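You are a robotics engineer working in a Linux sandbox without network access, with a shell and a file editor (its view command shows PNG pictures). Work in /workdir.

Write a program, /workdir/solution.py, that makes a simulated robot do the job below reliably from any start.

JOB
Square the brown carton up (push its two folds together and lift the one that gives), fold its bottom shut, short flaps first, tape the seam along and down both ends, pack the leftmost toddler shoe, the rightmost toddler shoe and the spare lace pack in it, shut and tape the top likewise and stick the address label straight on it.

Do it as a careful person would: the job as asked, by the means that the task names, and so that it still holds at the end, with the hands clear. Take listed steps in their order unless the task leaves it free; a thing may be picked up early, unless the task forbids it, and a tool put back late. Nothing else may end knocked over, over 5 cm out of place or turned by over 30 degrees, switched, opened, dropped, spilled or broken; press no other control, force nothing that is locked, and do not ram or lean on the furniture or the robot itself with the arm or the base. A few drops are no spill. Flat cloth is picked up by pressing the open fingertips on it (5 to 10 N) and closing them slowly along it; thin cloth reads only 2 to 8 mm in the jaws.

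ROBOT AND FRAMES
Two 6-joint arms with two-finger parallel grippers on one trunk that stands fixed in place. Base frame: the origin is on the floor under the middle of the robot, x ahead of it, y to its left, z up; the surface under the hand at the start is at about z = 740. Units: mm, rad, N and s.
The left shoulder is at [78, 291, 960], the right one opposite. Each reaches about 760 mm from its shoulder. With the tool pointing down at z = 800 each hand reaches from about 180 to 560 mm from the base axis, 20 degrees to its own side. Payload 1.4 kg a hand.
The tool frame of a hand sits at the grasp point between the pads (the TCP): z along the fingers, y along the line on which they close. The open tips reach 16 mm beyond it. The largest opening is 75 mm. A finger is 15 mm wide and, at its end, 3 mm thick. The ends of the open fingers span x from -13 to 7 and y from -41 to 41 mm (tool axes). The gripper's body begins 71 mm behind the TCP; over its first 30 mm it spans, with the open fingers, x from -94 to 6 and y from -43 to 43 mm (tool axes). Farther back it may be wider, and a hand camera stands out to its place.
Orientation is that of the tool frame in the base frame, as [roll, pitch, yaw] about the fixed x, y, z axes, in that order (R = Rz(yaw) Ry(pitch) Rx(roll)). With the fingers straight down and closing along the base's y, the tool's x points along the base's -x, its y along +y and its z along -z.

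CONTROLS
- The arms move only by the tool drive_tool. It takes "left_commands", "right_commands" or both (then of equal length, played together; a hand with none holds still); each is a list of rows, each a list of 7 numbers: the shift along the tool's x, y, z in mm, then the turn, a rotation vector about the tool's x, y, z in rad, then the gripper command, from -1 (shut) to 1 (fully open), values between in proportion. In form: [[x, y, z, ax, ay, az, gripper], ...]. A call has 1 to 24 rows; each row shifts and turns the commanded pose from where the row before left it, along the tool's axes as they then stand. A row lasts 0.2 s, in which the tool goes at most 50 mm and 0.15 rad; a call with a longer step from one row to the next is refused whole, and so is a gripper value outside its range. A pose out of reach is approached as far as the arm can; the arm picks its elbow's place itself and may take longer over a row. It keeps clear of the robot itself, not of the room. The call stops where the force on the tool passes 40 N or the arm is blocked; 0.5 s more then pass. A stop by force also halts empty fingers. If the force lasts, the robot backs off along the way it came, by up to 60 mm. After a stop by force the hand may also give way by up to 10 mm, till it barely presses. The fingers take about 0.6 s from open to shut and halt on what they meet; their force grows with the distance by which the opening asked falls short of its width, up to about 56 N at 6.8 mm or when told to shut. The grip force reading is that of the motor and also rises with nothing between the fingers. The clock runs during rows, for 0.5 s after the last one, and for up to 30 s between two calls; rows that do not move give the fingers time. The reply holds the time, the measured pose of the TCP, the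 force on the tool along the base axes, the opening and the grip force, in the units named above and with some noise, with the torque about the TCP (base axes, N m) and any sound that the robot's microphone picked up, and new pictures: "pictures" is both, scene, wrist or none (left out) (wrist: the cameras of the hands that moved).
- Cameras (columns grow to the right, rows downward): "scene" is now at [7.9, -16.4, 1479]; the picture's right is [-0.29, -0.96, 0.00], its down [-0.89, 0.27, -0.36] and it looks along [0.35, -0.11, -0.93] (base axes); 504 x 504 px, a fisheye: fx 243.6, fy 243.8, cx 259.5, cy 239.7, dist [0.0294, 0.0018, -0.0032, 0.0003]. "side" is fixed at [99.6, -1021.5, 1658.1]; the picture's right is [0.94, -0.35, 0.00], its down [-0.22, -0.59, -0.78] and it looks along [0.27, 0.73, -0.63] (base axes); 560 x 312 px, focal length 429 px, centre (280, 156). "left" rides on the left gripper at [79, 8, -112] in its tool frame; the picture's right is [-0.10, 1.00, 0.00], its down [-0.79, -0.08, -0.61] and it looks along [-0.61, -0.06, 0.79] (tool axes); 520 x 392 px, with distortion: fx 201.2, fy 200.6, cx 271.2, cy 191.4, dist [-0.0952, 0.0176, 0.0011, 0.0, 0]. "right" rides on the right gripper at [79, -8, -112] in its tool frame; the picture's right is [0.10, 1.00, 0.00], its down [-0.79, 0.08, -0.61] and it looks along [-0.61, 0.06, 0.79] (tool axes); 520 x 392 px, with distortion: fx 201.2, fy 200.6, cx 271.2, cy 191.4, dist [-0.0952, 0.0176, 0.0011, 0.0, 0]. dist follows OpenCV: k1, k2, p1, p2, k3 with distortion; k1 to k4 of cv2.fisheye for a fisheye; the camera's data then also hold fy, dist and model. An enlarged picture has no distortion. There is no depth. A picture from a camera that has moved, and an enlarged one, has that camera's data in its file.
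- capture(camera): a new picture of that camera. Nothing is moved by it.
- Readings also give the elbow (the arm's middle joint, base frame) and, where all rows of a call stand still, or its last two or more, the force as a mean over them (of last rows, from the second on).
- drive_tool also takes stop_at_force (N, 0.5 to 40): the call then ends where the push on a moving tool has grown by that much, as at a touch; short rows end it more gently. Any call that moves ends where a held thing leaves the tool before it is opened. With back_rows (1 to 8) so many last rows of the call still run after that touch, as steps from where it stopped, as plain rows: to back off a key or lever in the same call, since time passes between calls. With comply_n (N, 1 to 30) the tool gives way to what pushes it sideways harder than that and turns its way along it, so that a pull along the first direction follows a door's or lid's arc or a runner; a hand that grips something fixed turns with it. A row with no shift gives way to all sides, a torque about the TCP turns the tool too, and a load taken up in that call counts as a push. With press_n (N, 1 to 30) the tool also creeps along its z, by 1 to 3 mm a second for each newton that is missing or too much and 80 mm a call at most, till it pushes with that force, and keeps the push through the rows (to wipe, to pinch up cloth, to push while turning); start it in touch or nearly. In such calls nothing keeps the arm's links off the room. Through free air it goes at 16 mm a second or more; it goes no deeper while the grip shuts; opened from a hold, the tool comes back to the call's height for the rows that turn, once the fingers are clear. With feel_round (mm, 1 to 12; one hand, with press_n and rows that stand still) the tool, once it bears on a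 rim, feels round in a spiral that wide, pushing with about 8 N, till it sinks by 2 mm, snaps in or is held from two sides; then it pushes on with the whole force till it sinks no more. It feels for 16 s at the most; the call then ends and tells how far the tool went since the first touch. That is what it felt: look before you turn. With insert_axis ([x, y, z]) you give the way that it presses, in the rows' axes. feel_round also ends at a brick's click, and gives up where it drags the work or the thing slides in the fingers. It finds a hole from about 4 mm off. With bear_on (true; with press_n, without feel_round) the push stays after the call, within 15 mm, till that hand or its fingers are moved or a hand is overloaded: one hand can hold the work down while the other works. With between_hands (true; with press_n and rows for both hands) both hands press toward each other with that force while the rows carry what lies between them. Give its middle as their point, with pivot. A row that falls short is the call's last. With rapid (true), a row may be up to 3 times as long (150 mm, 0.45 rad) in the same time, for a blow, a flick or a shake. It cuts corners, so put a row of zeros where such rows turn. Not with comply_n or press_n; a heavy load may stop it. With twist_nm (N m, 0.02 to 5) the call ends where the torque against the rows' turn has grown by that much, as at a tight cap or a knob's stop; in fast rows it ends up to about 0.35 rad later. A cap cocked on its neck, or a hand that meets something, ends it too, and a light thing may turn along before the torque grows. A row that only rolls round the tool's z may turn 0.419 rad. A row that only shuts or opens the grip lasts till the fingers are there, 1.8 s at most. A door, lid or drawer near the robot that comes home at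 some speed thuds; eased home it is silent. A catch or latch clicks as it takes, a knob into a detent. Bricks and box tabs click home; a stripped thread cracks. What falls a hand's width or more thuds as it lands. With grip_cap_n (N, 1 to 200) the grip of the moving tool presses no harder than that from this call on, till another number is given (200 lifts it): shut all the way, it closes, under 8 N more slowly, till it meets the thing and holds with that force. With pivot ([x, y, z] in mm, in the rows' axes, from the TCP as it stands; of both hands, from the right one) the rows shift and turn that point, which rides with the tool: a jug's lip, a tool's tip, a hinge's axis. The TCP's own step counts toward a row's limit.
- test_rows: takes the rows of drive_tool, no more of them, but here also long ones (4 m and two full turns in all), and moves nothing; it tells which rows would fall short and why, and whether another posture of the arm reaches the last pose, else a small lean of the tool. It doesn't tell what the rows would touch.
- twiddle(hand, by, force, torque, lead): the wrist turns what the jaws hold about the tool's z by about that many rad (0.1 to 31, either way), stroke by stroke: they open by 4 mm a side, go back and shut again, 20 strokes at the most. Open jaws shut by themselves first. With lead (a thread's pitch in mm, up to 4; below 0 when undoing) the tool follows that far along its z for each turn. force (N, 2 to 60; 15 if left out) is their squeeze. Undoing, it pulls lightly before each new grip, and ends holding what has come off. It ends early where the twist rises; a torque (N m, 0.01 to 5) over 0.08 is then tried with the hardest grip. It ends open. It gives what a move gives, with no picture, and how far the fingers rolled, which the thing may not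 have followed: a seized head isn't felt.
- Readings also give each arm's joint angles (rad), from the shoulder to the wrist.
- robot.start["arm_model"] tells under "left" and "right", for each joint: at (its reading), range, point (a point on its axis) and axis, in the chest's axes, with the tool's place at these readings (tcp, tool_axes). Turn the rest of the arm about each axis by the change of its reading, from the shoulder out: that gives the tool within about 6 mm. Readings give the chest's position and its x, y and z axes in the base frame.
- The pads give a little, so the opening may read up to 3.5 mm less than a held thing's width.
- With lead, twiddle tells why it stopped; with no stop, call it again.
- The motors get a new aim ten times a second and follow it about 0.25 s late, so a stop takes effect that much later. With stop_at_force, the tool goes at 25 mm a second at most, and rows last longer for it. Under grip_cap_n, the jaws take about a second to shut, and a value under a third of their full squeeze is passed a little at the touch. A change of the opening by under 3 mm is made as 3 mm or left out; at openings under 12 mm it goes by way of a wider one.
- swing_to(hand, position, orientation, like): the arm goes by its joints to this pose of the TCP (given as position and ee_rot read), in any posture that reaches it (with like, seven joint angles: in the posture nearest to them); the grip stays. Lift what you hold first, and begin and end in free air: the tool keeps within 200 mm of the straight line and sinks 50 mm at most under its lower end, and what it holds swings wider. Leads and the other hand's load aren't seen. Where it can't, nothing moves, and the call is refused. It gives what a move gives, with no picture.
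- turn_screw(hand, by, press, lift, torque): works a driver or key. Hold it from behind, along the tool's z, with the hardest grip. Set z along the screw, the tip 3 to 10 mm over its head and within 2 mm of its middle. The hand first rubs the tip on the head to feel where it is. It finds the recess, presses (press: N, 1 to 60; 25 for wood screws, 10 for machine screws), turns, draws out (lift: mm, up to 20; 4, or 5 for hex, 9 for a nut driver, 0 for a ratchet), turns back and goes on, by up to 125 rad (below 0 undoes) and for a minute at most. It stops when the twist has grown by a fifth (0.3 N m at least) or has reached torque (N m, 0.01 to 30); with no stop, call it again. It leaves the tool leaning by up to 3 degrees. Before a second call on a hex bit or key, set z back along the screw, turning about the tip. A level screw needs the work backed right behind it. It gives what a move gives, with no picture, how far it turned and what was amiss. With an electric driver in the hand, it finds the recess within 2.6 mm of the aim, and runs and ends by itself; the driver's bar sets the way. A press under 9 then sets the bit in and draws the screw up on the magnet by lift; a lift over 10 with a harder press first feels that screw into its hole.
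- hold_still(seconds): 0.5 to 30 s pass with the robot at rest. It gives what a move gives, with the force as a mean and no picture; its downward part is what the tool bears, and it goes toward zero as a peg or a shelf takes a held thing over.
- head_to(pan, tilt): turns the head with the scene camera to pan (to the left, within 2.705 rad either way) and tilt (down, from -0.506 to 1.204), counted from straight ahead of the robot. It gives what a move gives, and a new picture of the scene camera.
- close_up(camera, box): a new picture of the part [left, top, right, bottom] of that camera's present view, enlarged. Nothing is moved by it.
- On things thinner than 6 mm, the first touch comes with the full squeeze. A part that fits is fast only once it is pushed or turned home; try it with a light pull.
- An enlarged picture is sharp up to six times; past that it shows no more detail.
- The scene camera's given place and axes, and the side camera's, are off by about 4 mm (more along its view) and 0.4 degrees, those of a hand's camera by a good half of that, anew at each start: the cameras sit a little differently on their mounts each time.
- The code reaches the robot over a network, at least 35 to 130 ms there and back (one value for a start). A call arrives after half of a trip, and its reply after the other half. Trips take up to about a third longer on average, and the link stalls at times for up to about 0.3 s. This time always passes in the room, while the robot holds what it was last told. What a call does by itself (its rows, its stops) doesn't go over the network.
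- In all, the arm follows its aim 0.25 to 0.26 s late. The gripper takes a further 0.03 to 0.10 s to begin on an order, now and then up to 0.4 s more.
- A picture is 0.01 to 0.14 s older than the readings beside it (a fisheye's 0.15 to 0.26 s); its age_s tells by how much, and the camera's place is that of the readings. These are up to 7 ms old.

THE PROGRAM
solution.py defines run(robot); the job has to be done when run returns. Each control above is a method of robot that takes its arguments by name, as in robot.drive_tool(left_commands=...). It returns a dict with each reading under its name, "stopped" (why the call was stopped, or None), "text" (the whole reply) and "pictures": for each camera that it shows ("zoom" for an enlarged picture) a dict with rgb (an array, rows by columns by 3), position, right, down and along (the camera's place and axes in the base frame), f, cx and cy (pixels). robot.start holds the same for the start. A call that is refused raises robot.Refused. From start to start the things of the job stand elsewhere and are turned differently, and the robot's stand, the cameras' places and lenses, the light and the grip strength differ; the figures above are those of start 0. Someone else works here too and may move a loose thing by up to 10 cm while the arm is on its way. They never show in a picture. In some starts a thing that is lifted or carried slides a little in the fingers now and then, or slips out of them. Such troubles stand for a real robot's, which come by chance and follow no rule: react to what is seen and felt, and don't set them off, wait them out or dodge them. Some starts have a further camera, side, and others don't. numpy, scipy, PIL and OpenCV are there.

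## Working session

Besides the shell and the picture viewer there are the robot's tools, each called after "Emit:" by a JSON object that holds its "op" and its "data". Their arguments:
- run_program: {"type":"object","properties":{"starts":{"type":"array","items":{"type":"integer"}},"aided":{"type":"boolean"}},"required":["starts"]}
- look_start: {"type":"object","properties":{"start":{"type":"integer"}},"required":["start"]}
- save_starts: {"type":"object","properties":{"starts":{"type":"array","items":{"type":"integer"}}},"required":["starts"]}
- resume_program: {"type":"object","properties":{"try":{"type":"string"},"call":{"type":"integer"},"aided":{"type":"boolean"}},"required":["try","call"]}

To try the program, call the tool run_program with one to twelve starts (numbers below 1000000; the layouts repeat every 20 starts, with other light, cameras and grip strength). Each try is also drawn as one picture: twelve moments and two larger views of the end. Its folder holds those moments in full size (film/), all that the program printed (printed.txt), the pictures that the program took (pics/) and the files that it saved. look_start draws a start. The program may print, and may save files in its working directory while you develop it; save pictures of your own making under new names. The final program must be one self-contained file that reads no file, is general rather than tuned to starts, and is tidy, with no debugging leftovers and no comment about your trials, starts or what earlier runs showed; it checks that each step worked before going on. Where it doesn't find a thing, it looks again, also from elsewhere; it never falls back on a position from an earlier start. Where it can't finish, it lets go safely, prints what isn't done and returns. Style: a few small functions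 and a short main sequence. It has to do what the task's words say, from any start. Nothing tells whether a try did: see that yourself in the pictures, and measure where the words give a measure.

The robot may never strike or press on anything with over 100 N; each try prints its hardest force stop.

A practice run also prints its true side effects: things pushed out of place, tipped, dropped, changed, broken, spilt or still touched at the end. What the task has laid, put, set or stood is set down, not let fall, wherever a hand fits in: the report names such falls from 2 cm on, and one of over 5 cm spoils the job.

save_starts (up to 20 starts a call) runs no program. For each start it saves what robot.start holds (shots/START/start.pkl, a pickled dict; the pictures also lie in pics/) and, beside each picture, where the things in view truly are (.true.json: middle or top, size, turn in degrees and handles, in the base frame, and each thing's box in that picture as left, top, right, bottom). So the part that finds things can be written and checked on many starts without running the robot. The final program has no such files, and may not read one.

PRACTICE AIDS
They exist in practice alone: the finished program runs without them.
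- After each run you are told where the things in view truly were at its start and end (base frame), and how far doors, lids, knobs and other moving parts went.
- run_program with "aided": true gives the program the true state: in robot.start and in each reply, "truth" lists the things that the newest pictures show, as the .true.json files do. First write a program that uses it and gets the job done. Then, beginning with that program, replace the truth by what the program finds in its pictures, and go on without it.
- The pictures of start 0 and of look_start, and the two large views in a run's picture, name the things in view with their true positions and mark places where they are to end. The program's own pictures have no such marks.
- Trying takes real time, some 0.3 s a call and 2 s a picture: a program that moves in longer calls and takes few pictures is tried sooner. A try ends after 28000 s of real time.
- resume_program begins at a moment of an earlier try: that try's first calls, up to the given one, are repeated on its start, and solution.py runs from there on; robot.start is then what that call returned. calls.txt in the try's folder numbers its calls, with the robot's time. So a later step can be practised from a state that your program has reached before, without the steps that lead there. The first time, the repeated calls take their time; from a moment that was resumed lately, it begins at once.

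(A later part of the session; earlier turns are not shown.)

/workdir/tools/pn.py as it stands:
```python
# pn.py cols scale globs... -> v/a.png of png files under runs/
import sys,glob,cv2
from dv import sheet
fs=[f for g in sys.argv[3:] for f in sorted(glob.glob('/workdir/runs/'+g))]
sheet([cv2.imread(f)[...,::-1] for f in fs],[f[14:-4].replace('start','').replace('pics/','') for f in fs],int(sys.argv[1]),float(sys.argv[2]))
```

```bash
cd /workdir && head -c 200 sol/f_pack.py | cat -A | head -4; head -c 200 sol/g_label.py | cat -A | head -4; tail -c 120 sol/e_tape.py | cat -A; cat tools/build.py; ls runs/116_start357/pics | head -40; ls; ls v | head -80
```

```text
$
$
# ---------------------------------------------------------------- packing$
$
$
$
# ---------------------------------------------------------------- the label$
# The label's frame is at its middle, with x from its free end toward the feeder.$
s(arms)$
    eyes.carton(SHUT)$
    if eyes.tape_on(LANE) < 0.95:$
        raise Trouble("the tape doesn't cover the seam")"join sol/*.py into one file without the dev calls"
import ast,glob,re,sys
src=''.join(open(f).read() for f in sorted(glob.glob('/workdir/sol/*.py'))); L=src.split('\n'); drop=set()
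for n in ast.walk(ast.parse(src)):
    if isinstance(n,ast.FunctionDef) and n.name in('spy','seen','log'): drop|=set(range(n.lineno-1,n.end_lineno))
    if isinstance(n,ast.Expr) and isinstance(n.value,ast.Call) and isinstance(n.value.func,ast.Name):
        f=n.value.func.id
        if f in('spy','seen','log') or f=='print' and L[n.lineno-1].strip().startswith('print(" '): drop|=set(range(n.lineno-1,n.end_lineno))
out=re.sub(r'\n{4,}','\n\n\n','\n'.join(l for i,l in enumerate(L) if i not in drop)).rstrip()+'\n'; ast.parse(out)
open(sys.argv[1] if len(sys.argv)>1 else '/workdir/solution.py','w').write(out); print(len(out.split('\n')),'lines')
000_left.json
000_left.png
000_right.json
000_right.png
000_scene.json
000_scene.png
000_side.json
000_side.png
001_scene.json
001_scene.png
002_scene.json
002_scene.png
007_zoom.json
007_zoom.png
008_zoom.json
008_zoom.png
009_zoom.json
009_zoom.png
010_zoom.json
010_zoom.png
011_zoom.json
011_zoom.png
012_zoom.json
012_zoom.png
013_zoom.json
013_zoom.png
014_zoom.json
014_zoom.png
017_left.json
017_left.png
019_left.json
019_left.png
022_left.json
022_left.png
024_left.json
024_left.png
027_left.json
027_left.png
029_left.json
029_left.png
dev
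looks
pics
runs
shots
sol
solution.py
start0
tools
v
a.png
b.png
```

```bash
cd /workdir && echo >> sol/e_tape.py && python3 tools/build.py && diff solution.py dev/built_116.py; python3 tools/pn.py 3 1.0 '116_start357/pics/01[2-4]_zoom.png'
```

```text
1831 lines
458c458
<         level = np.sort(warm)[len(warm) // 4]
---
>         level = np.percentile(warm, 25)
1560d1559
< 
8:- gun lies on side plate, roll up; tape from roll round nose roller to blade on top. leaflet: square, turn over, flaps, tape, turn back, pack, flaps, tape, label (label long side along seam, on one long flap)
9-- dev/rig.py: Rig(robot).go(left=,right=) etc. Arm lateral stiffness at tip ~0.2 N/mm (wrist kp~10). fingertip on table reads z~756-760.
10-- squaring: lifting right fold with only 14N push just tilts whole flat carton (walls stay 2 deg). hinges on inner surfaces.
11-- stop_at_force=6 gives false stops from joint friction: use position + compliance instead.
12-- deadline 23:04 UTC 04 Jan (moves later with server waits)
13-- carton t~3.5; long flaps hinge 51 from wall centre (tip 137), short flaps 46.6 (tip 132.6) -> 4.5mm ledges. flat: lower layer front(0..240)+right; upper left(0..170)+back. right fold 6mm above table.
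14-- rigid-model: pushing at outer corners of the folds is ~self locking (lever 0..3.5mm)
--
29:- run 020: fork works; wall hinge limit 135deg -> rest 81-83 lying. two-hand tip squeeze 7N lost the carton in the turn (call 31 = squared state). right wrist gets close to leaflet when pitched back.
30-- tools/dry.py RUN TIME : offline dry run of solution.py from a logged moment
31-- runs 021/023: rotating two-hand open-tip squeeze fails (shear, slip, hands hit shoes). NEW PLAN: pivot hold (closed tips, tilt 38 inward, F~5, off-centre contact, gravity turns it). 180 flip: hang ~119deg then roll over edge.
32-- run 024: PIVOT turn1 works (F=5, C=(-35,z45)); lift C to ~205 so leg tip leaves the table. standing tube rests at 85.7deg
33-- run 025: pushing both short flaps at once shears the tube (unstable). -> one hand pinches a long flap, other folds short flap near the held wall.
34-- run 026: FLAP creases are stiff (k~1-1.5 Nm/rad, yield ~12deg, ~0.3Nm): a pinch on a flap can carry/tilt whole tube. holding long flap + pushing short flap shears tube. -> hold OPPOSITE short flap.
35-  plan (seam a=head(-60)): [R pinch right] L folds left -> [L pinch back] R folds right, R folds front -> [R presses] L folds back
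--
--
88:- run 087 (21,24,27,30): tape OK 2/3 with 17N hold and one align (24: straddle missed back flap resting at 39). two-tip lift slips even at 9N (closing axis tilted to wall). turn_on_bottom pinch works. stand_up sheared tube once (27). LEAFLET shows label on one flap beside the seam, long side along it. resume 087_start30 call 248 = bottom taped
89-- run 088 (3,43): HAND ERRORS = CONSTANT JOINT OFFSETS (about 1deg on joints 1-3, up to 3.5+ on 4-6); tools/t_cal.py, t_cal2.py. -> self-calibrate from wrist pictures of the flat at the start
```

View /workdir/v/a.png

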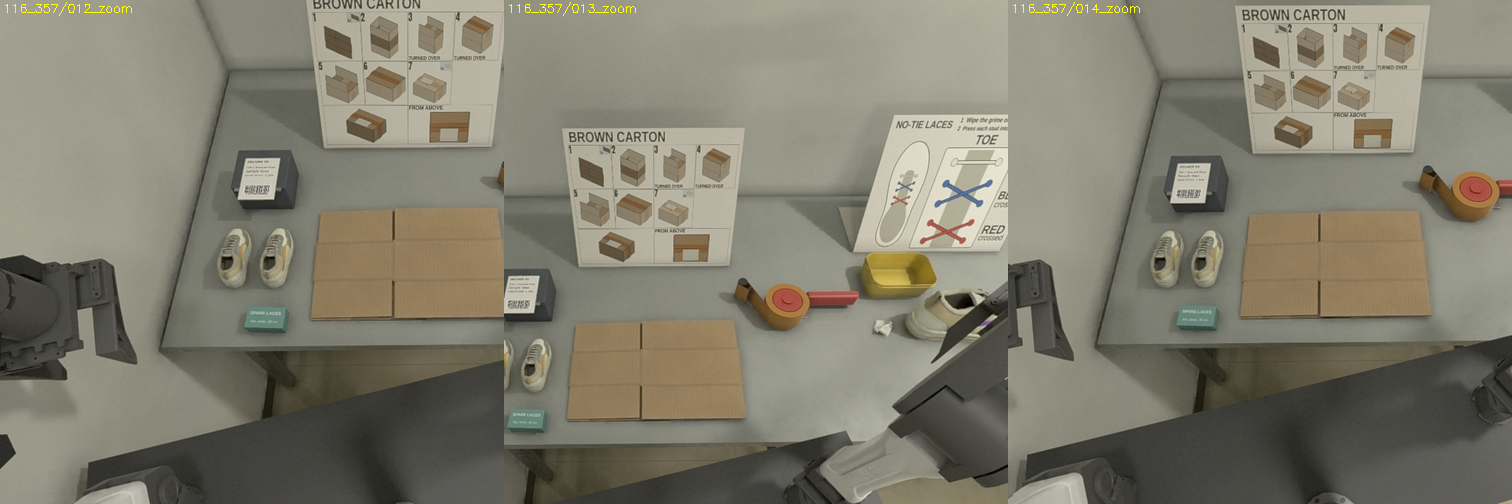

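```bash
cd /workdir && cp solution.py dev/built_117.py
```

```text
(no output)
```

Emit:
{"op": "run_program", "data": {"starts": [362,363,364,365,367,368,369,370,371,372,375,376]}}

```text
start 362: the program ran to its end; ended at 2045 s after 1109 calls; force stops 0; side effects: none; picture: runs/117_start362/film.png
truly, at the start (base frame, mm): toddler shoe middle [526.0, -23.0, 771.0], turned -140.0 degrees; brown carton inside top [263.0, -156.0, 828.0], turned -143.0 degrees; toddler shoe middle [455.0, -77.0, 771.0], turned -146.0 degrees; spare lace pack middle [412.0, 104.0, 754.0], turned 46.0 degrees; address label middle [584.0, -180.0, 815.0], turned -143.0 degrees; brown carton left top flap middle [372.0, -241.0, 749.0], turned to 0.0 degrees (shut 90.0, open 0.0); brown carton left wall middle [318.0, -170.0, 749.0], turned to 2.0 degrees (shut 90.0, open 0.0); brown carton front top flap middle [347.0, -266.0, 742.0], turned to 0.0 degrees (shut 90.0, open 0.0); brown carton left bottom flap middle [263.0, -98.0, 749.0], turned to 0.0 degrees (shut 90.0, open 0.0); brown carton front bottom flap middle [233.0, -116.0, 742.0], turned to 0.0 degrees (shut 90.0, open 0.0); brown carton back top flap middle [212.0, -369.0, 752.0], turned to 0.0 degrees (shut 90.0, open 0.0); brown carton back wall middle [155.0, -294.0, 752.0], turned to 178.0 degrees (shut 90.0, open 0.0); brown carton back bottom flap middle [98.0, -220.0, 752.0], turned to 0.0 degrees (shut 90.0, open 0.0); label feeder middle [599.0, -201.0, 777.0], turned -143.0 degrees; carton leaflet middle [482.0, -583.0, 873.0], turned -143.0 degrees
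truly, at the end (base frame, mm): brown carton middle [315.0, -287.0, 792.0], turned 124.0 degrees; toddler shoe middle [446.0, -254.0, 779.0], turned -152.0 degrees; brown carton inside top [386.0, -238.0, 748.0], turned 124.0 degrees; toddler shoe middle [386.0, -294.0, 779.0], turned -146.0 degrees; spare lace pack middle [433.0, -302.0, 798.0], turned -59.0 degrees; address label middle [356.0, -270.0, 845.0], turned -146.0 degrees; red tape gun middle [66.0, -608.0, 769.0], turned 28.0 degrees; brown carton front top flap middle [351.0, -262.0, 843.0], turned to 89.8 degrees (shut 90.0, open 0.0); brown carton left top flap middle [431.0, -303.0, 839.0], turned to 89.9 degrees (shut 90.0, open 0.0); carton leaflet middle [489.0, -588.0, 873.0], turned -143.0 degrees; brown carton left wall middle [456.0, -339.0, 792.0], turned to 90.2 degrees (shut 90.0, open 0.0); brown carton right top flap middle [342.0, -173.0, 837.0], turned to 93.5 degrees (shut 90.0, open 0.0); brown carton back top flap middle [423.0, -214.0, 843.0], turned to 90.2 degrees (shut 90.0, open 0.0)
truly, parts that move: brown carton left top flap turns from 90 (shut) to 0 (open) degrees: 0 at the start, -11.1 to 94.2 on the way, 89.9 at the end; brown carton left wall turns from 90 (shut) to 0 (open) degrees: 2 at the start, 2 to 135 on the way, 90.2 at the end; brown carton front top flap turns from 90 (shut) to 0 (open) degrees: 0 at the start, 0 to 90 on the way, 89.8 at the end; brown carton left bottom flap turns from 90 (shut) to 0 (open) degrees: 0 at the start, 0 to 160.7 on the way, 89.7 at the end; brown carton front bottom flap turns from 90 (shut) to 0 (open) degrees: 0 at the start, 0 to 90.1 on the way, 90 at the end; brown carton back top flap turns from 90 (shut) to 0 (open)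 degrees: 0 at the start, -1.5 to 90.3 on the way, 90.2 at the end; brown carton back wall turns from 90 (shut) to 0 (open) degrees: 178 at the start, 45 to 178 on the way, 89.8 at the end; brown carton back bottom flap turns from 90 (shut) to 0 (open) degrees: 0 at the start, -29.8 to 90.4 on the way, 90 at the end
Trouble: no tape ran off at the carton's left end
Trouble: no tape ran off at the carton's left end
Trouble: no tape ran off at the carton's left end
Trouble: no tape ran off at the carton's left end
Trouble: the shoe isn't where it was
Trouble: the shoe isn't where it was
The carton is packed, taped and labelled.

start 363: the program ran to its end; ended at 1117 s after 599 calls; force stops 0; side effects: none; picture: runs/117_start363/film.png
truly, at the start (base frame, mm): toddler shoe middle [570.0, 231.0, 771.0], turned -128.0 degrees; brown carton inside top [362.0, -34.0, 828.0], turned -102.0 degrees; toddler shoe middle [501.0, 129.0, 771.0], turned -113.0 degrees; spare lace pack middle [434.0, 261.0, 754.0], turned -31.0 degrees; address label middle [673.0, 30.0, 815.0], turned -102.0 degrees; brown carton left bottom flap middle [325.0, 9.0, 749.0], turned to 0.0 degrees (shut 90.0, open 0.0); brown carton front bottom flap middle [313.0, -24.0, 742.0], turned to 0.0 degrees (shut 90.0, open 0.0); brown carton back bottom flap middle [278.0, -190.0, 752.0], turned to 0.0 degrees (shut 90.0, open 0.0); brown carton left wall middle [413.0, -9.0, 749.0], turned to 2.0 degrees (shut 90.0, open 0.0); brown carton back wall middle [369.0, -210.0, 752.0], turned to 178.0 degrees (shut 90.0, open 0.0); brown carton left top flap middle [500.0, -28.0, 749.0], turned to 0.0 degrees (shut 90.0, open 0.0); brown carton front top flap middle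 [497.0, -63.0, 742.0], turned to 0.0 degrees (shut 90.0, open 0.0); brown carton back top flap middle [461.0, -230.0, 752.0], turned to 0.0 degrees (shut 90.0, open 0.0)
truly, at the end (base frame, mm): brown carton middle [365.0, -247.0, 792.0], turned 132.0 degrees; toddler shoe middle [488.0, -197.0, 779.0], turned -137.0 degrees; brown carton inside top [429.0, -189.0, 748.0], turned 132.0 degrees; toddler shoe middle [435.0, -246.0, 779.0], turned -138.0 degrees; address label middle [404.0, -218.0, 845.0], turned -136.0 degrees; red tape gun middle [243.0, -486.0, 769.0], turned 47.0 degrees; shoe wipe middle [165.0, -674.0, 747.0], its own corners [[159.0, -665.0, 749.0], [160.0, -677.0, 744.0], [172.0, -684.0, 746.0], [173.0, -676.0, 741.0]], 49% lying open; brown carton front top flap middle [397.0, -218.0, 843.0], turned to 90.1 degrees (shut 90.0, open 0.0); yellow tub middle [262.0, -806.0, 767.0], turned -32.0 degrees; unlaced sneaker middle [67.0, -845.0, 800.0], turned 148.0 degrees
truly, parts that move: brown carton left bottom flap turns from 90 (shut) to 0 (open) degrees: 0 at the start, 0 to 160.3 on the way, 89.7 at the end; brown carton front bottom flap turns from 90 (shut) to 0 (open) degrees: 0 at the start, -1.6 to 90.4 on the way, 90 at the end; brown carton back bottom flap turns from 90 (shut) to 0 (open) degrees: 0 at the start, -28 to 90.3 on the way, 90 at the end; brown carton left wall turns from 90 (shut) to 0 (open) degrees: 2 at the start, 2 to 135 on the way, 89.2 at the end; brown carton back wall turns from 90 (shut) to 0 (open) degrees: 178 at the start, 45 to 178 on the way, 90.8 at the end; brown carton left top flap turns from 90 (shut) to 0 (open) degrees: 0 at the start, -11.6 to 95.7 on the way, 89.9 at the end; brown carton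 front top flap turns from 90 (shut) to 0 (open) degrees: 0 at the start, -0.4 to 90.3 on the way, 90.1 at the end; brown carton back top flap turns from 90 (shut) to 0 (open) degrees: 0 at the start, -0.8 to 90.3 on the way, 90.2 at the end
The carton is packed, taped and labelled.

start 364: the program ran to its end; ended at 1197 s after 664 calls; force stops 0; side effects: none; picture: runs/117_start364/film.png
truly, at the start (base frame, mm): toddler shoe middle [625.0, 13.0, 771.0], turned -142.0 degrees; brown carton inside top [355.0, -106.0, 828.0], turned -145.0 degrees; toddler shoe middle [551.0, -38.0, 771.0], turned -148.0 degrees; spare lace pack middle [563.0, 138.0, 754.0], turned -80.0 degrees; address label middle [675.0, -147.0, 815.0], turned -145.0 degrees; brown carton left wall middle [409.0, -123.0, 749.0], turned to 2.0 degrees (shut 90.0, open 0.0); brown carton back wall middle [241.0, -239.0, 752.0], turned to 178.0 degrees (shut 90.0, open 0.0); brown carton front top flap middle [434.0, -220.0, 742.0], turned to 0.0 degrees (shut 90.0, open 0.0); brown carton left top flap middle [460.0, -197.0, 749.0], turned to 0.0 degrees (shut 90.0, open 0.0); brown carton back top flap middle [294.0, -317.0, 752.0], turned to 0.0 degrees (shut 90.0, open 0.0); brown carton front bottom flap middle [327.0, -66.0, 742.0], turned to 0.0 degrees (shut 90.0, open 0.0); brown carton left bottom flap middle [359.0, -49.0, 749.0], turned to 0.0 degrees (shut 90.0, open 0.0); brown carton back bottom flap middle [187.0, -162.0, 752.0], turned to 0.0 degrees (shut 90.0, open 0.0); label feeder middle [689.0, -168.0, 777.0], turned -145.0 degrees; carton leaflet middle [553.0, -544.0, 873.0], turned -145.0 degrees; red tape gun middle [107.0, -543.0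, 769.0], turned 35.0 degrees
truly, at the end (base frame, mm): brown carton middle [362.0, -244.0, 792.0], turned 132.0 degrees; toddler shoe middle [485.0, -185.0, 778.0], turned -148.0 degrees; brown carton inside top [427.0, -186.0, 748.0], turned 132.0 degrees; toddler shoe middle [427.0, -242.0, 778.0], turned -145.0 degrees; spare lace pack middle [481.0, -240.0, 783.0], turned -54.0 degrees; address label middle [399.0, -219.0, 845.0], turned -137.0 degrees; red tape gun middle [116.0, -544.0, 769.0], turned 33.0 degrees; brown carton front top flap middle [395.0, -215.0, 843.0], turned to 89.8 degrees (shut 90.0, open 0.0); shoe wipe middle [-105.0, -617.0, 747.0], its own corners [[-107.0, -607.0, 749.0], [-111.0, -618.0, 744.0], [-103.0, -629.0, 746.0], [-99.0, -622.0, 741.0]], 49% lying open; carton leaflet middle [553.0, -544.0, 873.0], turned -145.0 degrees
truly, parts that move: brown carton left wall turns from 90 (shut) to 0 (open) degrees: 2 at the start, 2 to 135 on the way, 89.2 at the end; brown carton back wall turns from 90 (shut) to 0 (open) degrees: 178 at the start, 45 to 178 on the way, 90.8 at the end; brown carton front top flap turns from 90 (shut) to 0 (open) degrees: 0 at the start, -1.9 to 89.9 on the way, 89.8 at the end; brown carton left top flap turns from 90 (shut) to 0 (open) degrees: 0 at the start, -9.7 to 103 on the way, 89.9 at the end; brown carton back top flap turns from 90 (shut) to 0 (open) degrees: 0 at the start, -0.9 to 90.3 on the way, 90.2 at the end; brown carton front bottom flap turns from 90 (shut) to 0 (open) degrees: 0 at the start, 0 to 90.4 on the way, 90 at the end; brown carton left bottom flap turns from 90 (shut) to 0 (open) degrees: 0 at the start, 0 to 161.6 on the way, 89.7 at the end; brown carton back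 bottom flap turns from 90 (shut) to 0 (open) degrees: 0 at the start, -30.1 to 90.3 on the way, 90 at the end
The carton is packed, taped and labelled.

start 365: the program ran to its end; ended at 1228 s after 653 calls; force stops 0; side effects: none; picture: runs/117_start365/film.png
truly, at the start (base frame, mm): toddler shoe middle [539.0, -40.0, 771.0], turned -136.0 degrees; brown carton inside top [283.0, -187.0, 828.0], turned -139.0 degrees; toddler shoe middle [471.0, -98.0, 771.0], turned -142.0 degrees; spare lace pack middle [561.0, 63.0, 754.0], turned -48.0 degrees; address label middle [605.0, -194.0, 815.0], turned -139.0 degrees; brown carton left wall middle [339.0, -198.0, 749.0], turned to 2.0 degrees (shut 90.0, open 0.0); brown carton left top flap middle [398.0, -266.0, 749.0], turned to 0.0 degrees (shut 90.0, open 0.0); brown carton front top flap middle [374.0, -292.0, 742.0], turned to 0.0 degrees (shut 90.0, open 0.0); brown carton left bottom flap middle [281.0, -130.0, 749.0], turned to 0.0 degrees (shut 90.0, open 0.0); brown carton front bottom flap middle [251.0, -150.0, 742.0], turned to 0.0 degrees (shut 90.0, open 0.0); brown carton back wall middle [183.0, -331.0, 752.0], turned to 178.0 degrees (shut 90.0, open 0.0); brown carton back top flap middle [245.0, -403.0, 752.0], turned to 0.0 degrees (shut 90.0, open 0.0); brown carton back bottom flap middle [122.0, -260.0, 752.0], turned to 0.0 degrees (shut 90.0, open 0.0); label feeder middle [622.0, -214.0, 777.0], turned -139.0 degrees; carton leaflet middle [527.0, -602.0, 873.0], turned -139.0 degrees
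truly, at the end (base frame, mm): brown carton middle [301.0, -303.0, 792.0], turned 122.0 degrees; toddler shoe middle [432.0, -275.0, 779.0], turned -148.0 degrees; brown carton inside top [375.0, -258.0, 748.0], turned 122.0 degrees; toddler shoe middle [365.0, -317.0, 779.0], turned -156.0 degrees; spare lace pack middle [417.0, -321.0, 783.0], turned -61.0 degrees; address label middle [344.0, -288.0, 845.0], turned -147.0 degrees; red tape gun middle [102.0, -634.0, 769.0], turned 37.0 degrees; brown carton front top flap middle [338.0, -281.0, 843.0], turned to 90.2 degrees (shut 90.0, open 0.0); brown carton left top flap middle [416.0, -325.0, 839.0], turned to 89.9 degrees (shut 90.0, open 0.0); brown carton left wall middle [439.0, -361.0, 792.0], turned to 89.5 degrees (shut 90.0, open 0.0); brown carton right top flap middle [334.0, -190.0, 839.0], turned to 90.0 degrees (shut 90.0, open 0.0); brown carton back top flap middle [412.0, -234.0, 843.0], turned to 90.2 degrees (shut 90.0, open 0.0); carton leaflet middle [527.0, -602.0, 873.0], turned -139.0 degrees; brown carton left bottom flap middle [416.0, -325.0, 745.0], turned to 89.7 degrees (shut 90.0, open 0.0)
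truly, parts that move: brown carton left wall turns from 90 (shut) to 0 (open) degrees: 2 at the start, 2 to 135 on the way, 89.5 at the end; brown carton left top flap turns from 90 (shut) to 0 (open) degrees: 0 at the start, -11.9 to 103.2 on the way, 89.9 at the end; brown carton front top flap turns from 90 (shut) to 0 (open) degrees: 0 at the start, -2.5 to 90.3 on the way, 90.2 at the end; brown carton left bottom flap turns from 90 (shut) to 0 (open) degrees: 0 at the start, 0 to 161.1 on the way, 89.7 at the end; brown carton front bottom flap turns from 90 (shut) to 0 (open) degrees: 0 at the start, -0.4 to 90 on the way, 90 at the end; brown carton back wall turns from 90 (shut) to 0 (open) degrees: 178 at the start, 45 to 178 on the way, 90.5 at the end; brown carton back top flap turns from 90 (shut) to 0 (open) degrees: 0 at the start, -1.4 to 90.3 on the way, 90.2 at the end; brown carton back bottom flap turns from 90 (shut) to 0 (open) degrees: 0 at the start, -29.3 to 90.3 on the way, 90 at the end
Trouble: the shoe isn't where it was
The carton is packed, taped and labelled.

start 367: the program ran to its end; ended at 1314 s after 701 calls; force stops 0; side effects: none; picture: runs/117_start367/film.png
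truly, at the start (base frame, mm): toddler shoe middle [590.0, 62.0, 771.0], turned -132.0 degrees; brown carton inside top [347.0, -106.0, 828.0], turned -135.0 degrees; toddler shoe middle [527.0, -2.0, 771.0], turned -138.0 degrees; spare lace pack middle [679.0, 78.0, 754.0], turned 140.0 degrees; address label middle [669.0, -86.0, 815.0], turned -135.0 degrees; brown carton back wall middle [260.0, -259.0, 752.0], turned to 178.0 degrees (shut 90.0, open 0.0); brown carton left wall middle [404.0, -112.0, 749.0], turned to 2.0 degrees (shut 90.0, open 0.0); brown carton back top flap middle [327.0, -324.0, 752.0], turned to 0.0 degrees (shut 90.0, open 0.0); brown carton front top flap middle [446.0, -203.0, 742.0], turned to 0.0 degrees (shut 90.0, open 0.0); brown carton left top flap middle [468.0, -176.0, 749.0], turned to 0.0 degrees (shut 90.0, open 0.0); brown carton back bottom flap middle [193.0, -193.0, 752.0], turned to 0.0 degrees (shut 90.0, open 0.0); brown carton front bottom flap middle [312.0, -72.0, 742.0], turned to 0.0 degrees (shut 90.0, open 0.0); brown carton left bottom flap middle [340.0, -49.0, 749.0], turned to 0.0 degrees (shut 90.0, open 0.0); label feeder middle [687.0, -104.0, 777.0], turned -135.0 degrees; carton leaflet middle [625.0, -499.0, 873.0], turned -135.0 degrees; red tape gun middle [187.0, -582.0, 769.0], turned 45.0 degrees
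truly, at the end (base frame, mm): brown carton middle [358.0, -243.0, 792.0], turned 132.0 degrees; toddler shoe middle [490.0, -191.0, 779.0], turned -144.0 degrees; brown carton inside top [423.0, -184.0, 748.0], turned 132.0 degrees; toddler shoe middle [427.0, -246.0, 779.0], turned -142.0 degrees; spare lace pack middle [479.0, -239.0, 783.0], turned 129.0 degrees; address label middle [391.0, -214.0, 845.0], turned -139.0 degrees; red tape gun middle [197.0, -583.0, 769.0], turned 44.0 degrees; shoe wipe middle [-7.0, -695.0, 747.0], its own corners [[-11.0, -685.0, 749.0], [-13.0, -697.0, 744.0], [-3.0, -707.0, 746.0], [0.0, -699.0, 741.0]], 49% lying open; brown carton front top flap middle [390.0, -214.0, 843.0], turned to 90.1 degrees (shut 90.0, open 0.0)
truly, parts that move: brown carton back wall turns from 90 (shut) to 0 (open) degrees: 178 at the start, 45 to 178 on the way, 89.6 at the end; brown carton left wall turns from 90 (shut) to 0 (open) degrees: 2 at the start, 2 to 135 on the way, 90.4 at the end; brown carton back top flap turns from 90 (shut) to 0 (open) degrees: 0 at the start, -1.5 to 90.3 on the way, 90.2 at the end; brown carton front top flap turns from 90 (shut) to 0 (open) degrees: 0 at the start, -2.9 to 90.3 on the way, 90.1 at the end; brown carton left top flap turns from 90 (shut) to 0 (open) degrees: 0 at the start, -11.2 to 102.1 on the way, 89.9 at the end; brown carton back bottom flap turns from 90 (shut) to 0 (open) degrees: 0 at the start, -30.5 to 90.3 on the way, 90 at the end; brown carton front bottom flap turns from 90 (shut) to 0 (open) degrees: 0 at the start, -3.7 to 90.4 on the way, 90 at the end; brown carton left bottom flap turns from 90 (shut) to 0 (open) degrees: 0 at the start, 0 to 158.3 on the way, 89.7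 at the end
Trouble: an arm fell short
Trouble: stopped in row 7 (right hand): the held thing left the tool; the commanded pose is now the measured one
The carton is packed, taped and labelled.

start 368: the program ran to its end; ended at 1386 s after 805 calls; force stops 0; side effects: none; picture: runs/117_start368/film.png
truly, at the start (base frame, mm): toddler shoe middle [606.0, -82.0, 771.0], turned -146.0 degrees; brown carton inside top [330.0, -186.0, 828.0], turned -149.0 degrees; toddler shoe middle [529.0, -128.0, 771.0], turned -152.0 degrees; spare lace pack middle [454.0, -3.0, 754.0], turned -85.0 degrees; address label middle [647.0, -244.0, 815.0], turned -149.0 degrees; brown carton left wall middle [383.0, -206.0, 749.0], turned to 2.0 degrees (shut 90.0, open 0.0); brown carton back wall middle [208.0, -313.0, 752.0], turned to 178.0 degrees (shut 90.0, open 0.0); brown carton left bottom flap middle [336.0, -129.0, 749.0], turned to 0.0 degrees (shut 90.0, open 0.0); brown carton front bottom flap middle [304.0, -144.0, 742.0], turned to 0.0 degrees (shut 90.0, open 0.0); brown carton left top flap middle [430.0, -283.0, 749.0], turned to 0.0 degrees (shut 90.0, open 0.0); brown carton front top flap middle [402.0, -304.0, 742.0], turned to 0.0 degrees (shut 90.0, open 0.0); brown carton back bottom flap middle [160.0, -233.0, 752.0], turned to 0.0 degrees (shut 90.0, open 0.0); brown carton back top flap middle [257.0, -393.0, 752.0], turned to 0.0 degrees (shut 90.0, open 0.0); brown carton right top flap middle [225.0, -408.0, 745.0], turned to -0.0 degrees (shut 90.0, open 0.0); label feeder middle [660.0, -266.0, 777.0], turned -149.0 degrees
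truly, at the end (base frame, mm): brown carton middle [314.0, -294.0, 792.0], turned 124.0 degrees; toddler shoe middle [439.0, -264.0, 779.0], turned -149.0 degrees; brown carton inside top [385.0, -245.0, 748.0], turned 124.0 degrees; toddler shoe middle [381.0, -305.0, 779.0], turned -148.0 degrees; spare lace pack middle [430.0, -306.0, 789.0], turned -57.0 degrees; address label middle [647.0, -244.0, 815.0], turned -149.0 degrees; red tape gun middle [39.0, -661.0, 767.0], turned 73.0 degrees; brown carton front top flap middle [349.0, -270.0, 843.0], turned to 90.0 degrees (shut 90.0, open 0.0); brown carton left top flap middle [429.0, -309.0, 839.0], turned to 90.0 degrees (shut 90.0, open 0.0); brown carton left wall middle [454.0, -345.0, 792.0], turned to 89.3 degrees (shut 90.0, open 0.0); carton leaflet middle [504.0, -634.0, 873.0], turned -149.0 degrees; brown carton right top flap middle [341.0, -179.0, 836.0], turned to 94.7 degrees (shut 90.0, open 0.0); brown carton front bottom flap middle [349.0, -270.0, 742.0], turned to 90.0 degrees (shut 90.0, open 0.0); brown carton back top flap middle [420.0, -219.0, 843.0], turned to 90.3 degrees (shut 90.0, open 0.0); brown carton left bottom flap middle [429.0, -309.0, 745.0], turned to 89.7 degrees (shut 90.0, open 0.0)
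truly, parts that move: brown carton left wall turns from 90 (shut) to 0 (open) degrees: 2 at the start, 2 to 135 on the way, 89.3 at the end; brown carton back wall turns from 90 (shut) to 0 (open) degrees: 178 at the start, 45 to 178 on the way, 90.7 at the end; brown carton left bottom flap turns from 90 (shut) to 0 (open) degrees: 0 at the start, 0 to 159.4 on the way, 89.7 at the end; brown carton front bottom flap turns from 90 (shut) to 0 (open) degrees: 0 at the start, -0.6 to 90.1 on the way, 90 at the end; brown carton left top flap turns from 90 (shut) to 0 (open) degrees: 0 at the start, -13.1 to 95.2 on the way, 90 at the end; brown carton front top flap turns from 90 (shut) to 0 (open) degrees: 0 at the start, 0 to 90.1 on the way, 90 at the end; brown carton back bottom flap turns from 90 (shut) to 0 (open) degrees: 0 at the start, -29.8 to 90.3 on the way, 90 at the end; brown carton back top flap turns from 90 (shut) to 0 (open) degrees: 0 at the start, -1.2 to 90.3 on the way, 90.3 at the end
Trouble: the tape gun isn't where it was
Trouble: stopped in row 10 (right hand): the held thing left the tool; the commanded pose is now the measured one
Trouble: something is in the way of a hand
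Trouble: something is in the way of a hand
Trouble: something is in the way of a hand
Trouble: something is in the way of a hand
Trouble: something is in the way of a hand
Not done: tape the top; stick the label on; press the label down

start 369: the program ran to its end; ended at 1407 s after 802 calls; force stops 0; side effects: none; picture: runs/117_start369/film.png
truly, at the start (base frame, mm): toddler shoe middle [691.0, -25.0, 771.0], turned -150.0 degrees; brown carton inside top [324.0, -48.0, 828.0], turned -142.0 degrees; toddler shoe middle [583.0, -84.0, 771.0], turned -173.0 degrees; spare lace pack middle [580.0, 84.0, 754.0], turned -132.0 degrees; address label middle [711.0, -232.0, 815.0], turned -180.0 degrees; brown carton back top flap middle [277.0, -262.0, 752.0], turned to 0.0 degrees (shut 90.0, open 0.0); brown carton left bottom flap middle [323.0, 9.0, 749.0], turned to 0.0 degrees (shut 90.0, open 0.0); brown carton back wall middle [219.0, -188.0, 752.0], turned to 178.0 degrees (shut 90.0, open 0.0); brown carton front top flap middle [410.0, -156.0, 742.0], turned to 0.0 degrees (shut 90.0, open 0.0); brown carton front bottom flap middle [293.0, -9.0, 742.0], turned to 0.0 degrees (shut 90.0, open 0.0); brown carton left top flap middle [435.0, -131.0, 749.0], turned to 0.0 degrees (shut 90.0, open 0.0); brown carton left wall middle [379.0, -61.0, 749.0], turned to 2.0 degrees (shut 90.0, open 0.0); brown carton back bottom flap middle [160.0, -115.0, 752.0], turned to 0.0 degrees (shut 90.0, open 0.0); red tape gun middle [248.0, -510.0, 769.0], turned 21.0 degrees; label feeder middle [711.0, -258.0, 777.0], turned -180.0 degrees
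truly, at the end (base frame, mm): brown carton middle [338.0, -268.0, 792.0], turned 128.0 degrees; toddler shoe middle [463.0, -228.0, 779.0], turned -145.0 degrees; brown carton inside top [406.0, -214.0, 748.0], turned 128.0 degrees; toddler shoe middle [408.0, -270.0, 779.0], turned -145.0 degrees; spare lace pack middle [457.0, -270.0, 790.0], turned 127.0 degrees; address label middle [372.0, -248.0, 846.0], turned -145.0 degrees; brown carton front top flap middle [372.0, -241.0, 843.0], turned to 89.5 degrees (shut 90.0, open 0.0); brown carton right top flap middle [357.0, -152.0, 837.0], turned to 92.3 degrees (shut 90.0, open 0.0); brown carton right wall middle [329.0, -118.0, 792.0], turned to 89.3 degrees (shut 90.0, open 0.0); brown carton back top flap middle [439.0, -186.0, 843.0], turned to 90.2 degrees (shut 90.0, open 0.0); brown carton front bottom flap middle [372.0, -241.0, 742.0], turned to 90.0 degrees (shut 90.0, open 0.0); brown carton left top flap middle [454.0, -275.0, 839.0], turned to 89.9 degrees (shut 90.0, open 0.0); brown carton back bottom flap middle [439.0, -186.0, 742.0], turned to 90.0 degrees (shut 90.0, open 0.0); brown carton back wall middle [473.0, -159.0, 792.0], turned to 90.7 degrees (shut 90.0, open 0.0); brown carton left bottom flap middle [454.0, -275.0, 745.0], turned to 89.7 degrees (shut 90.0, open 0.0); brown carton left wall middle [481.0, -309.0, 792.0], turned to 89.3 degrees (shut 90.0, open 0.0)
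truly, parts that move: brown carton back top flap turns from 90 (shut) to 0 (open) degrees: 0 at the start, -1.1 to 90.3 on the way, 90.2 at the end; brown carton left bottom flap turns from 90 (shut) to 0 (open) degrees: 0 at the start, 0 to 162.2 on the way, 89.7 at the end; brown carton back wall turns from 90 (shut) to 0 (open) degrees: 178 at the start, 45 to 178 on the way, 90.7 at the end; brown carton front top flap turns from 90 (shut) to 0 (open) degrees: 0 at the start, -0.5 to 89.6 on the way, 89.5 at the end; brown carton front bottom flap turns from 90 (shut) to 0 (open) degrees: 0 at the start, -3.9 to 90.4 on the way, 90 at the end; brown carton left top flap turns from 90 (shut) to 0 (open) degrees: 0 at the start, -12.3 to 96.3 on the way, 89.9 at the end; brown carton left wall turns from 90 (shut) to 0 (open) degrees: 2 at the start, 2 to 135 on the way, 89.3 at the end; brown carton back bottom flap turns from 90 (shut) to 0 (open) degrees: 0 at the start, -29.7 to 90.3 on the way, 90 at the end
Trouble: the hands don't come clear
Trouble: the carton isn't as it should be
Trouble: the carton isn't as it should be
Trouble: the carton isn't as it should be
Trouble: the carton isn't as it should be
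Trouble: the carton isn't as it should be
Not done: stick the label on; press the label down

start 370: the program ran to its end; ended at 1124 s after 600 calls; force stops 0; side effects: none; picture: runs/117_start370/film.png
truly, at the start (base frame, mm): brown carton middle [375.0, -5.0, 742.0], turned -102.0 degrees; toddler shoe middle [574.0, 270.0, 771.0], turned -112.0 degrees; brown carton inside top [331.0, 4.0, 828.0], turned -102.0 degrees; toddler shoe middle [498.0, 157.0, 771.0], turned -126.0 degrees; spare lace pack middle [444.0, 300.0, 754.0], turned -126.0 degrees; address label middle [642.0, 90.0, 815.0], turned -144.0 degrees; brown carton back bottom flap middle [247.0, -152.0, 752.0], turned to 0.0 degrees (shut 90.0, open 0.0); brown carton front bottom flap middle [283.0, 14.0, 742.0], turned to 0.0 degrees (shut 90.0, open 0.0); brown carton back wall middle [339.0, -171.0, 752.0], turned to 178.0 degrees (shut 90.0, open 0.0); brown carton left bottom flap middle [294.0, 48.0, 749.0], turned to 0.0 degrees (shut 90.0, open 0.0); brown carton left wall middle [382.0, 29.0, 749.0], turned to 2.0 degrees (shut 90.0, open 0.0); brown carton back top flap middle [431.0, -191.0, 752.0], turned to 0.0 degrees (shut 90.0, open 0.0); brown carton front top flap middle [466.0, -25.0, 742.0], turned to 0.0 degrees (shut 90.0, open 0.0); brown carton left top flap middle [470.0, 10.0, 749.0], turned to 0.0 degrees (shut 90.0, open 0.0); red tape gun middle [353.0, -396.0, 769.0], turned 38.0 degrees
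truly, at the end (base frame, mm): brown carton middle [387.0, -204.0, 792.0], turned 136.0 degrees; toddler shoe middle [507.0, -147.0, 779.0], turned -134.0 degrees; brown carton inside top [448.0, -141.0, 748.0], turned 136.0 degrees; toddler shoe middle [457.0, -199.0, 779.0], turned -136.0 degrees; spare lace pack middle [506.0, -190.0, 789.0], turned 136.0 degrees; address label middle [414.0, -169.0, 845.0], turned -134.0 degrees; shoe wipe middle [118.0, -632.0, 747.0], its own corners [[113.0, -623.0, 749.0], [113.0, -635.0, 744.0], [125.0, -642.0, 746.0], [126.0, -634.0, 741.0]], 49% lying open; red tape gun middle [364.0, -395.0, 769.0], turned 35.0 degrees; yellow tub middle [214.0, -766.0, 767.0], turned -33.0 degrees; unlaced sneaker middle [18.0, -801.0, 800.0], turned 147.0 degrees
truly, parts that move: brown carton back bottom flap turns from 90 (shut) to 0 (open) degrees: 0 at the start, -28.7 to 90.3 on the way, 90 at the end; brown carton front bottom flap turns from 90 (shut) to 0 (open) degrees: 0 at the start, 0 to 90.1 on the way, 90 at the end; brown carton back wall turns from 90 (shut) to 0 (open) degrees: 178 at the start, 45 to 178 on the way, 90.8 at the end; brown carton left bottom flap turns from 90 (shut) to 0 (open) degrees: 0 at the start, 0 to 163.6 on the way, 89.7 at the end; brown carton left wall turns from 90 (shut) to 0 (open) degrees: 2 at the start, 2 to 135 on the way, 89.2 at the end; brown carton back top flap turns from 90 (shut) to 0 (open) degrees: 0 at the start, -1.6 to 90.3 on the way, 90.2 at the end; brown carton front top flap turns from 90 (shut) to 0 (open) degrees: 0 at the start, -0.4 to 89.9 on the way, 89.8 at the end; brown carton left top flap turns from 90 (shut) to 0 (open) degrees: 0 at the start, -10.3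 to 95.6 on the way, 89.9 at the end
The carton is packed, taped and labelled.

start 371: the program ran to its end; ended at 1211 s after 638 calls; force stops 0; side effects: none; picture: runs/117_start371/film.png
truly, at the start (base frame, mm): toddler shoe middle [616.0, -38.0, 771.0], turned -144.0 degrees; brown carton inside top [343.0, -150.0, 828.0], turned -147.0 degrees; toddler shoe middle [541.0, -87.0, 771.0], turned -150.0 degrees; spare lace pack middle [526.0, 75.0, 754.0], turned -131.0 degrees; address label middle [661.0, -199.0, 815.0], turned -147.0 degrees; brown carton back wall middle [225.0, -280.0, 752.0], turned to 178.0 degrees (shut 90.0, open 0.0); brown carton back top flap middle [276.0, -359.0, 752.0], turned to 0.0 degrees (shut 90.0, open 0.0); brown carton front top flap middle [419.0, -266.0, 742.0], turned to 0.0 degrees (shut 90.0, open 0.0); brown carton left wall middle [397.0, -168.0, 749.0], turned to 2.0 degrees (shut 90.0, open 0.0); brown carton left top flap middle [446.0, -244.0, 749.0], turned to 0.0 degrees (shut 90.0, open 0.0); brown carton back bottom flap middle [174.0, -201.0, 752.0], turned to 0.0 degrees (shut 90.0, open 0.0); brown carton front bottom flap middle [316.0, -109.0, 742.0], turned to 0.0 degrees (shut 90.0, open 0.0); brown carton left bottom flap middle [348.0, -93.0, 749.0], turned to 0.0 degrees (shut 90.0, open 0.0); carton leaflet middle [530.0, -593.0, 873.0], turned -147.0 degrees; label feeder middle [676.0, -221.0, 777.0], turned -147.0 degrees; red tape gun middle [84.0, -580.0, 769.0], turned 33.0 degrees
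truly, at the end (base frame, mm): brown carton middle [341.0, -269.0, 792.0], turned 129.0 degrees; toddler shoe middle [469.0, -227.0, 779.0], turned -145.0 degrees; brown carton inside top [408.0, -214.0, 748.0], turned 129.0 degrees; toddler shoe middle [406.0, -278.0, 779.0], turned -144.0 degrees; spare lace pack middle [458.0, -272.0, 784.0], turned 128.0 degrees; address label middle [379.0, -246.0, 846.0], turned -140.0 degrees; red tape gun middle [83.0, -581.0, 769.0], turned 32.0 degrees; brown carton front top flap middle [374.0, -242.0, 843.0], turned to 89.4 degrees (shut 90.0, open 0.0); brown carton left top flap middle [457.0, -275.0, 839.0], turned to 89.9 degrees (shut 90.0, open 0.0); carton leaflet middle [530.0, -593.0, 873.0], turned -147.0 degrees; brown carton left wall middle [484.0, -309.0, 792.0], turned to 89.5 degrees (shut 90.0, open 0.0); brown carton right top flap middle [359.0, -152.0, 838.0], turned to 91.8 degrees (shut 90.0, open 0.0)
truly, parts that move: brown carton back wall turns from 90 (shut) to 0 (open) degrees: 178 at the start, 45 to 178 on the way, 90.5 at the end; brown carton back top flap turns from 90 (shut) to 0 (open) degrees: 0 at the start, -1.1 to 90.3 on the way, 90.2 at the end; brown carton front top flap turns from 90 (shut) to 0 (open) degrees: 0 at the start, -3.8 to 89.5 on the way, 89.4 at the end; brown carton left wall turns from 90 (shut) to 0 (open) degrees: 2 at the start, 2 to 135 on the way, 89.5 at the end; brown carton left top flap turns from 90 (shut) to 0 (open) degrees: 0 at the start, -11.8 to 102.6 on the way, 89.9 at the end; brown carton back bottom flap turns from 90 (shut) to 0 (open) degrees: 0 at the start, -29.4 to 90.3 on the way, 90 at the end; brown carton front bottom flap turns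 from 90 (shut) to 0 (open) degrees: 0 at the start, 0 to 90.3 on the way, 90 at the end; brown carton left bottom flap turns from 90 (shut) to 0 (open) degrees: 0 at the start, 0 to 160.9 on the way, 89.7 at the end
The carton is packed, taped and labelled.

start 372: the program ran to its end; ended at 1274 s after 647 calls; force stops 0; side effects: none; picture: runs/117_start372/film.png
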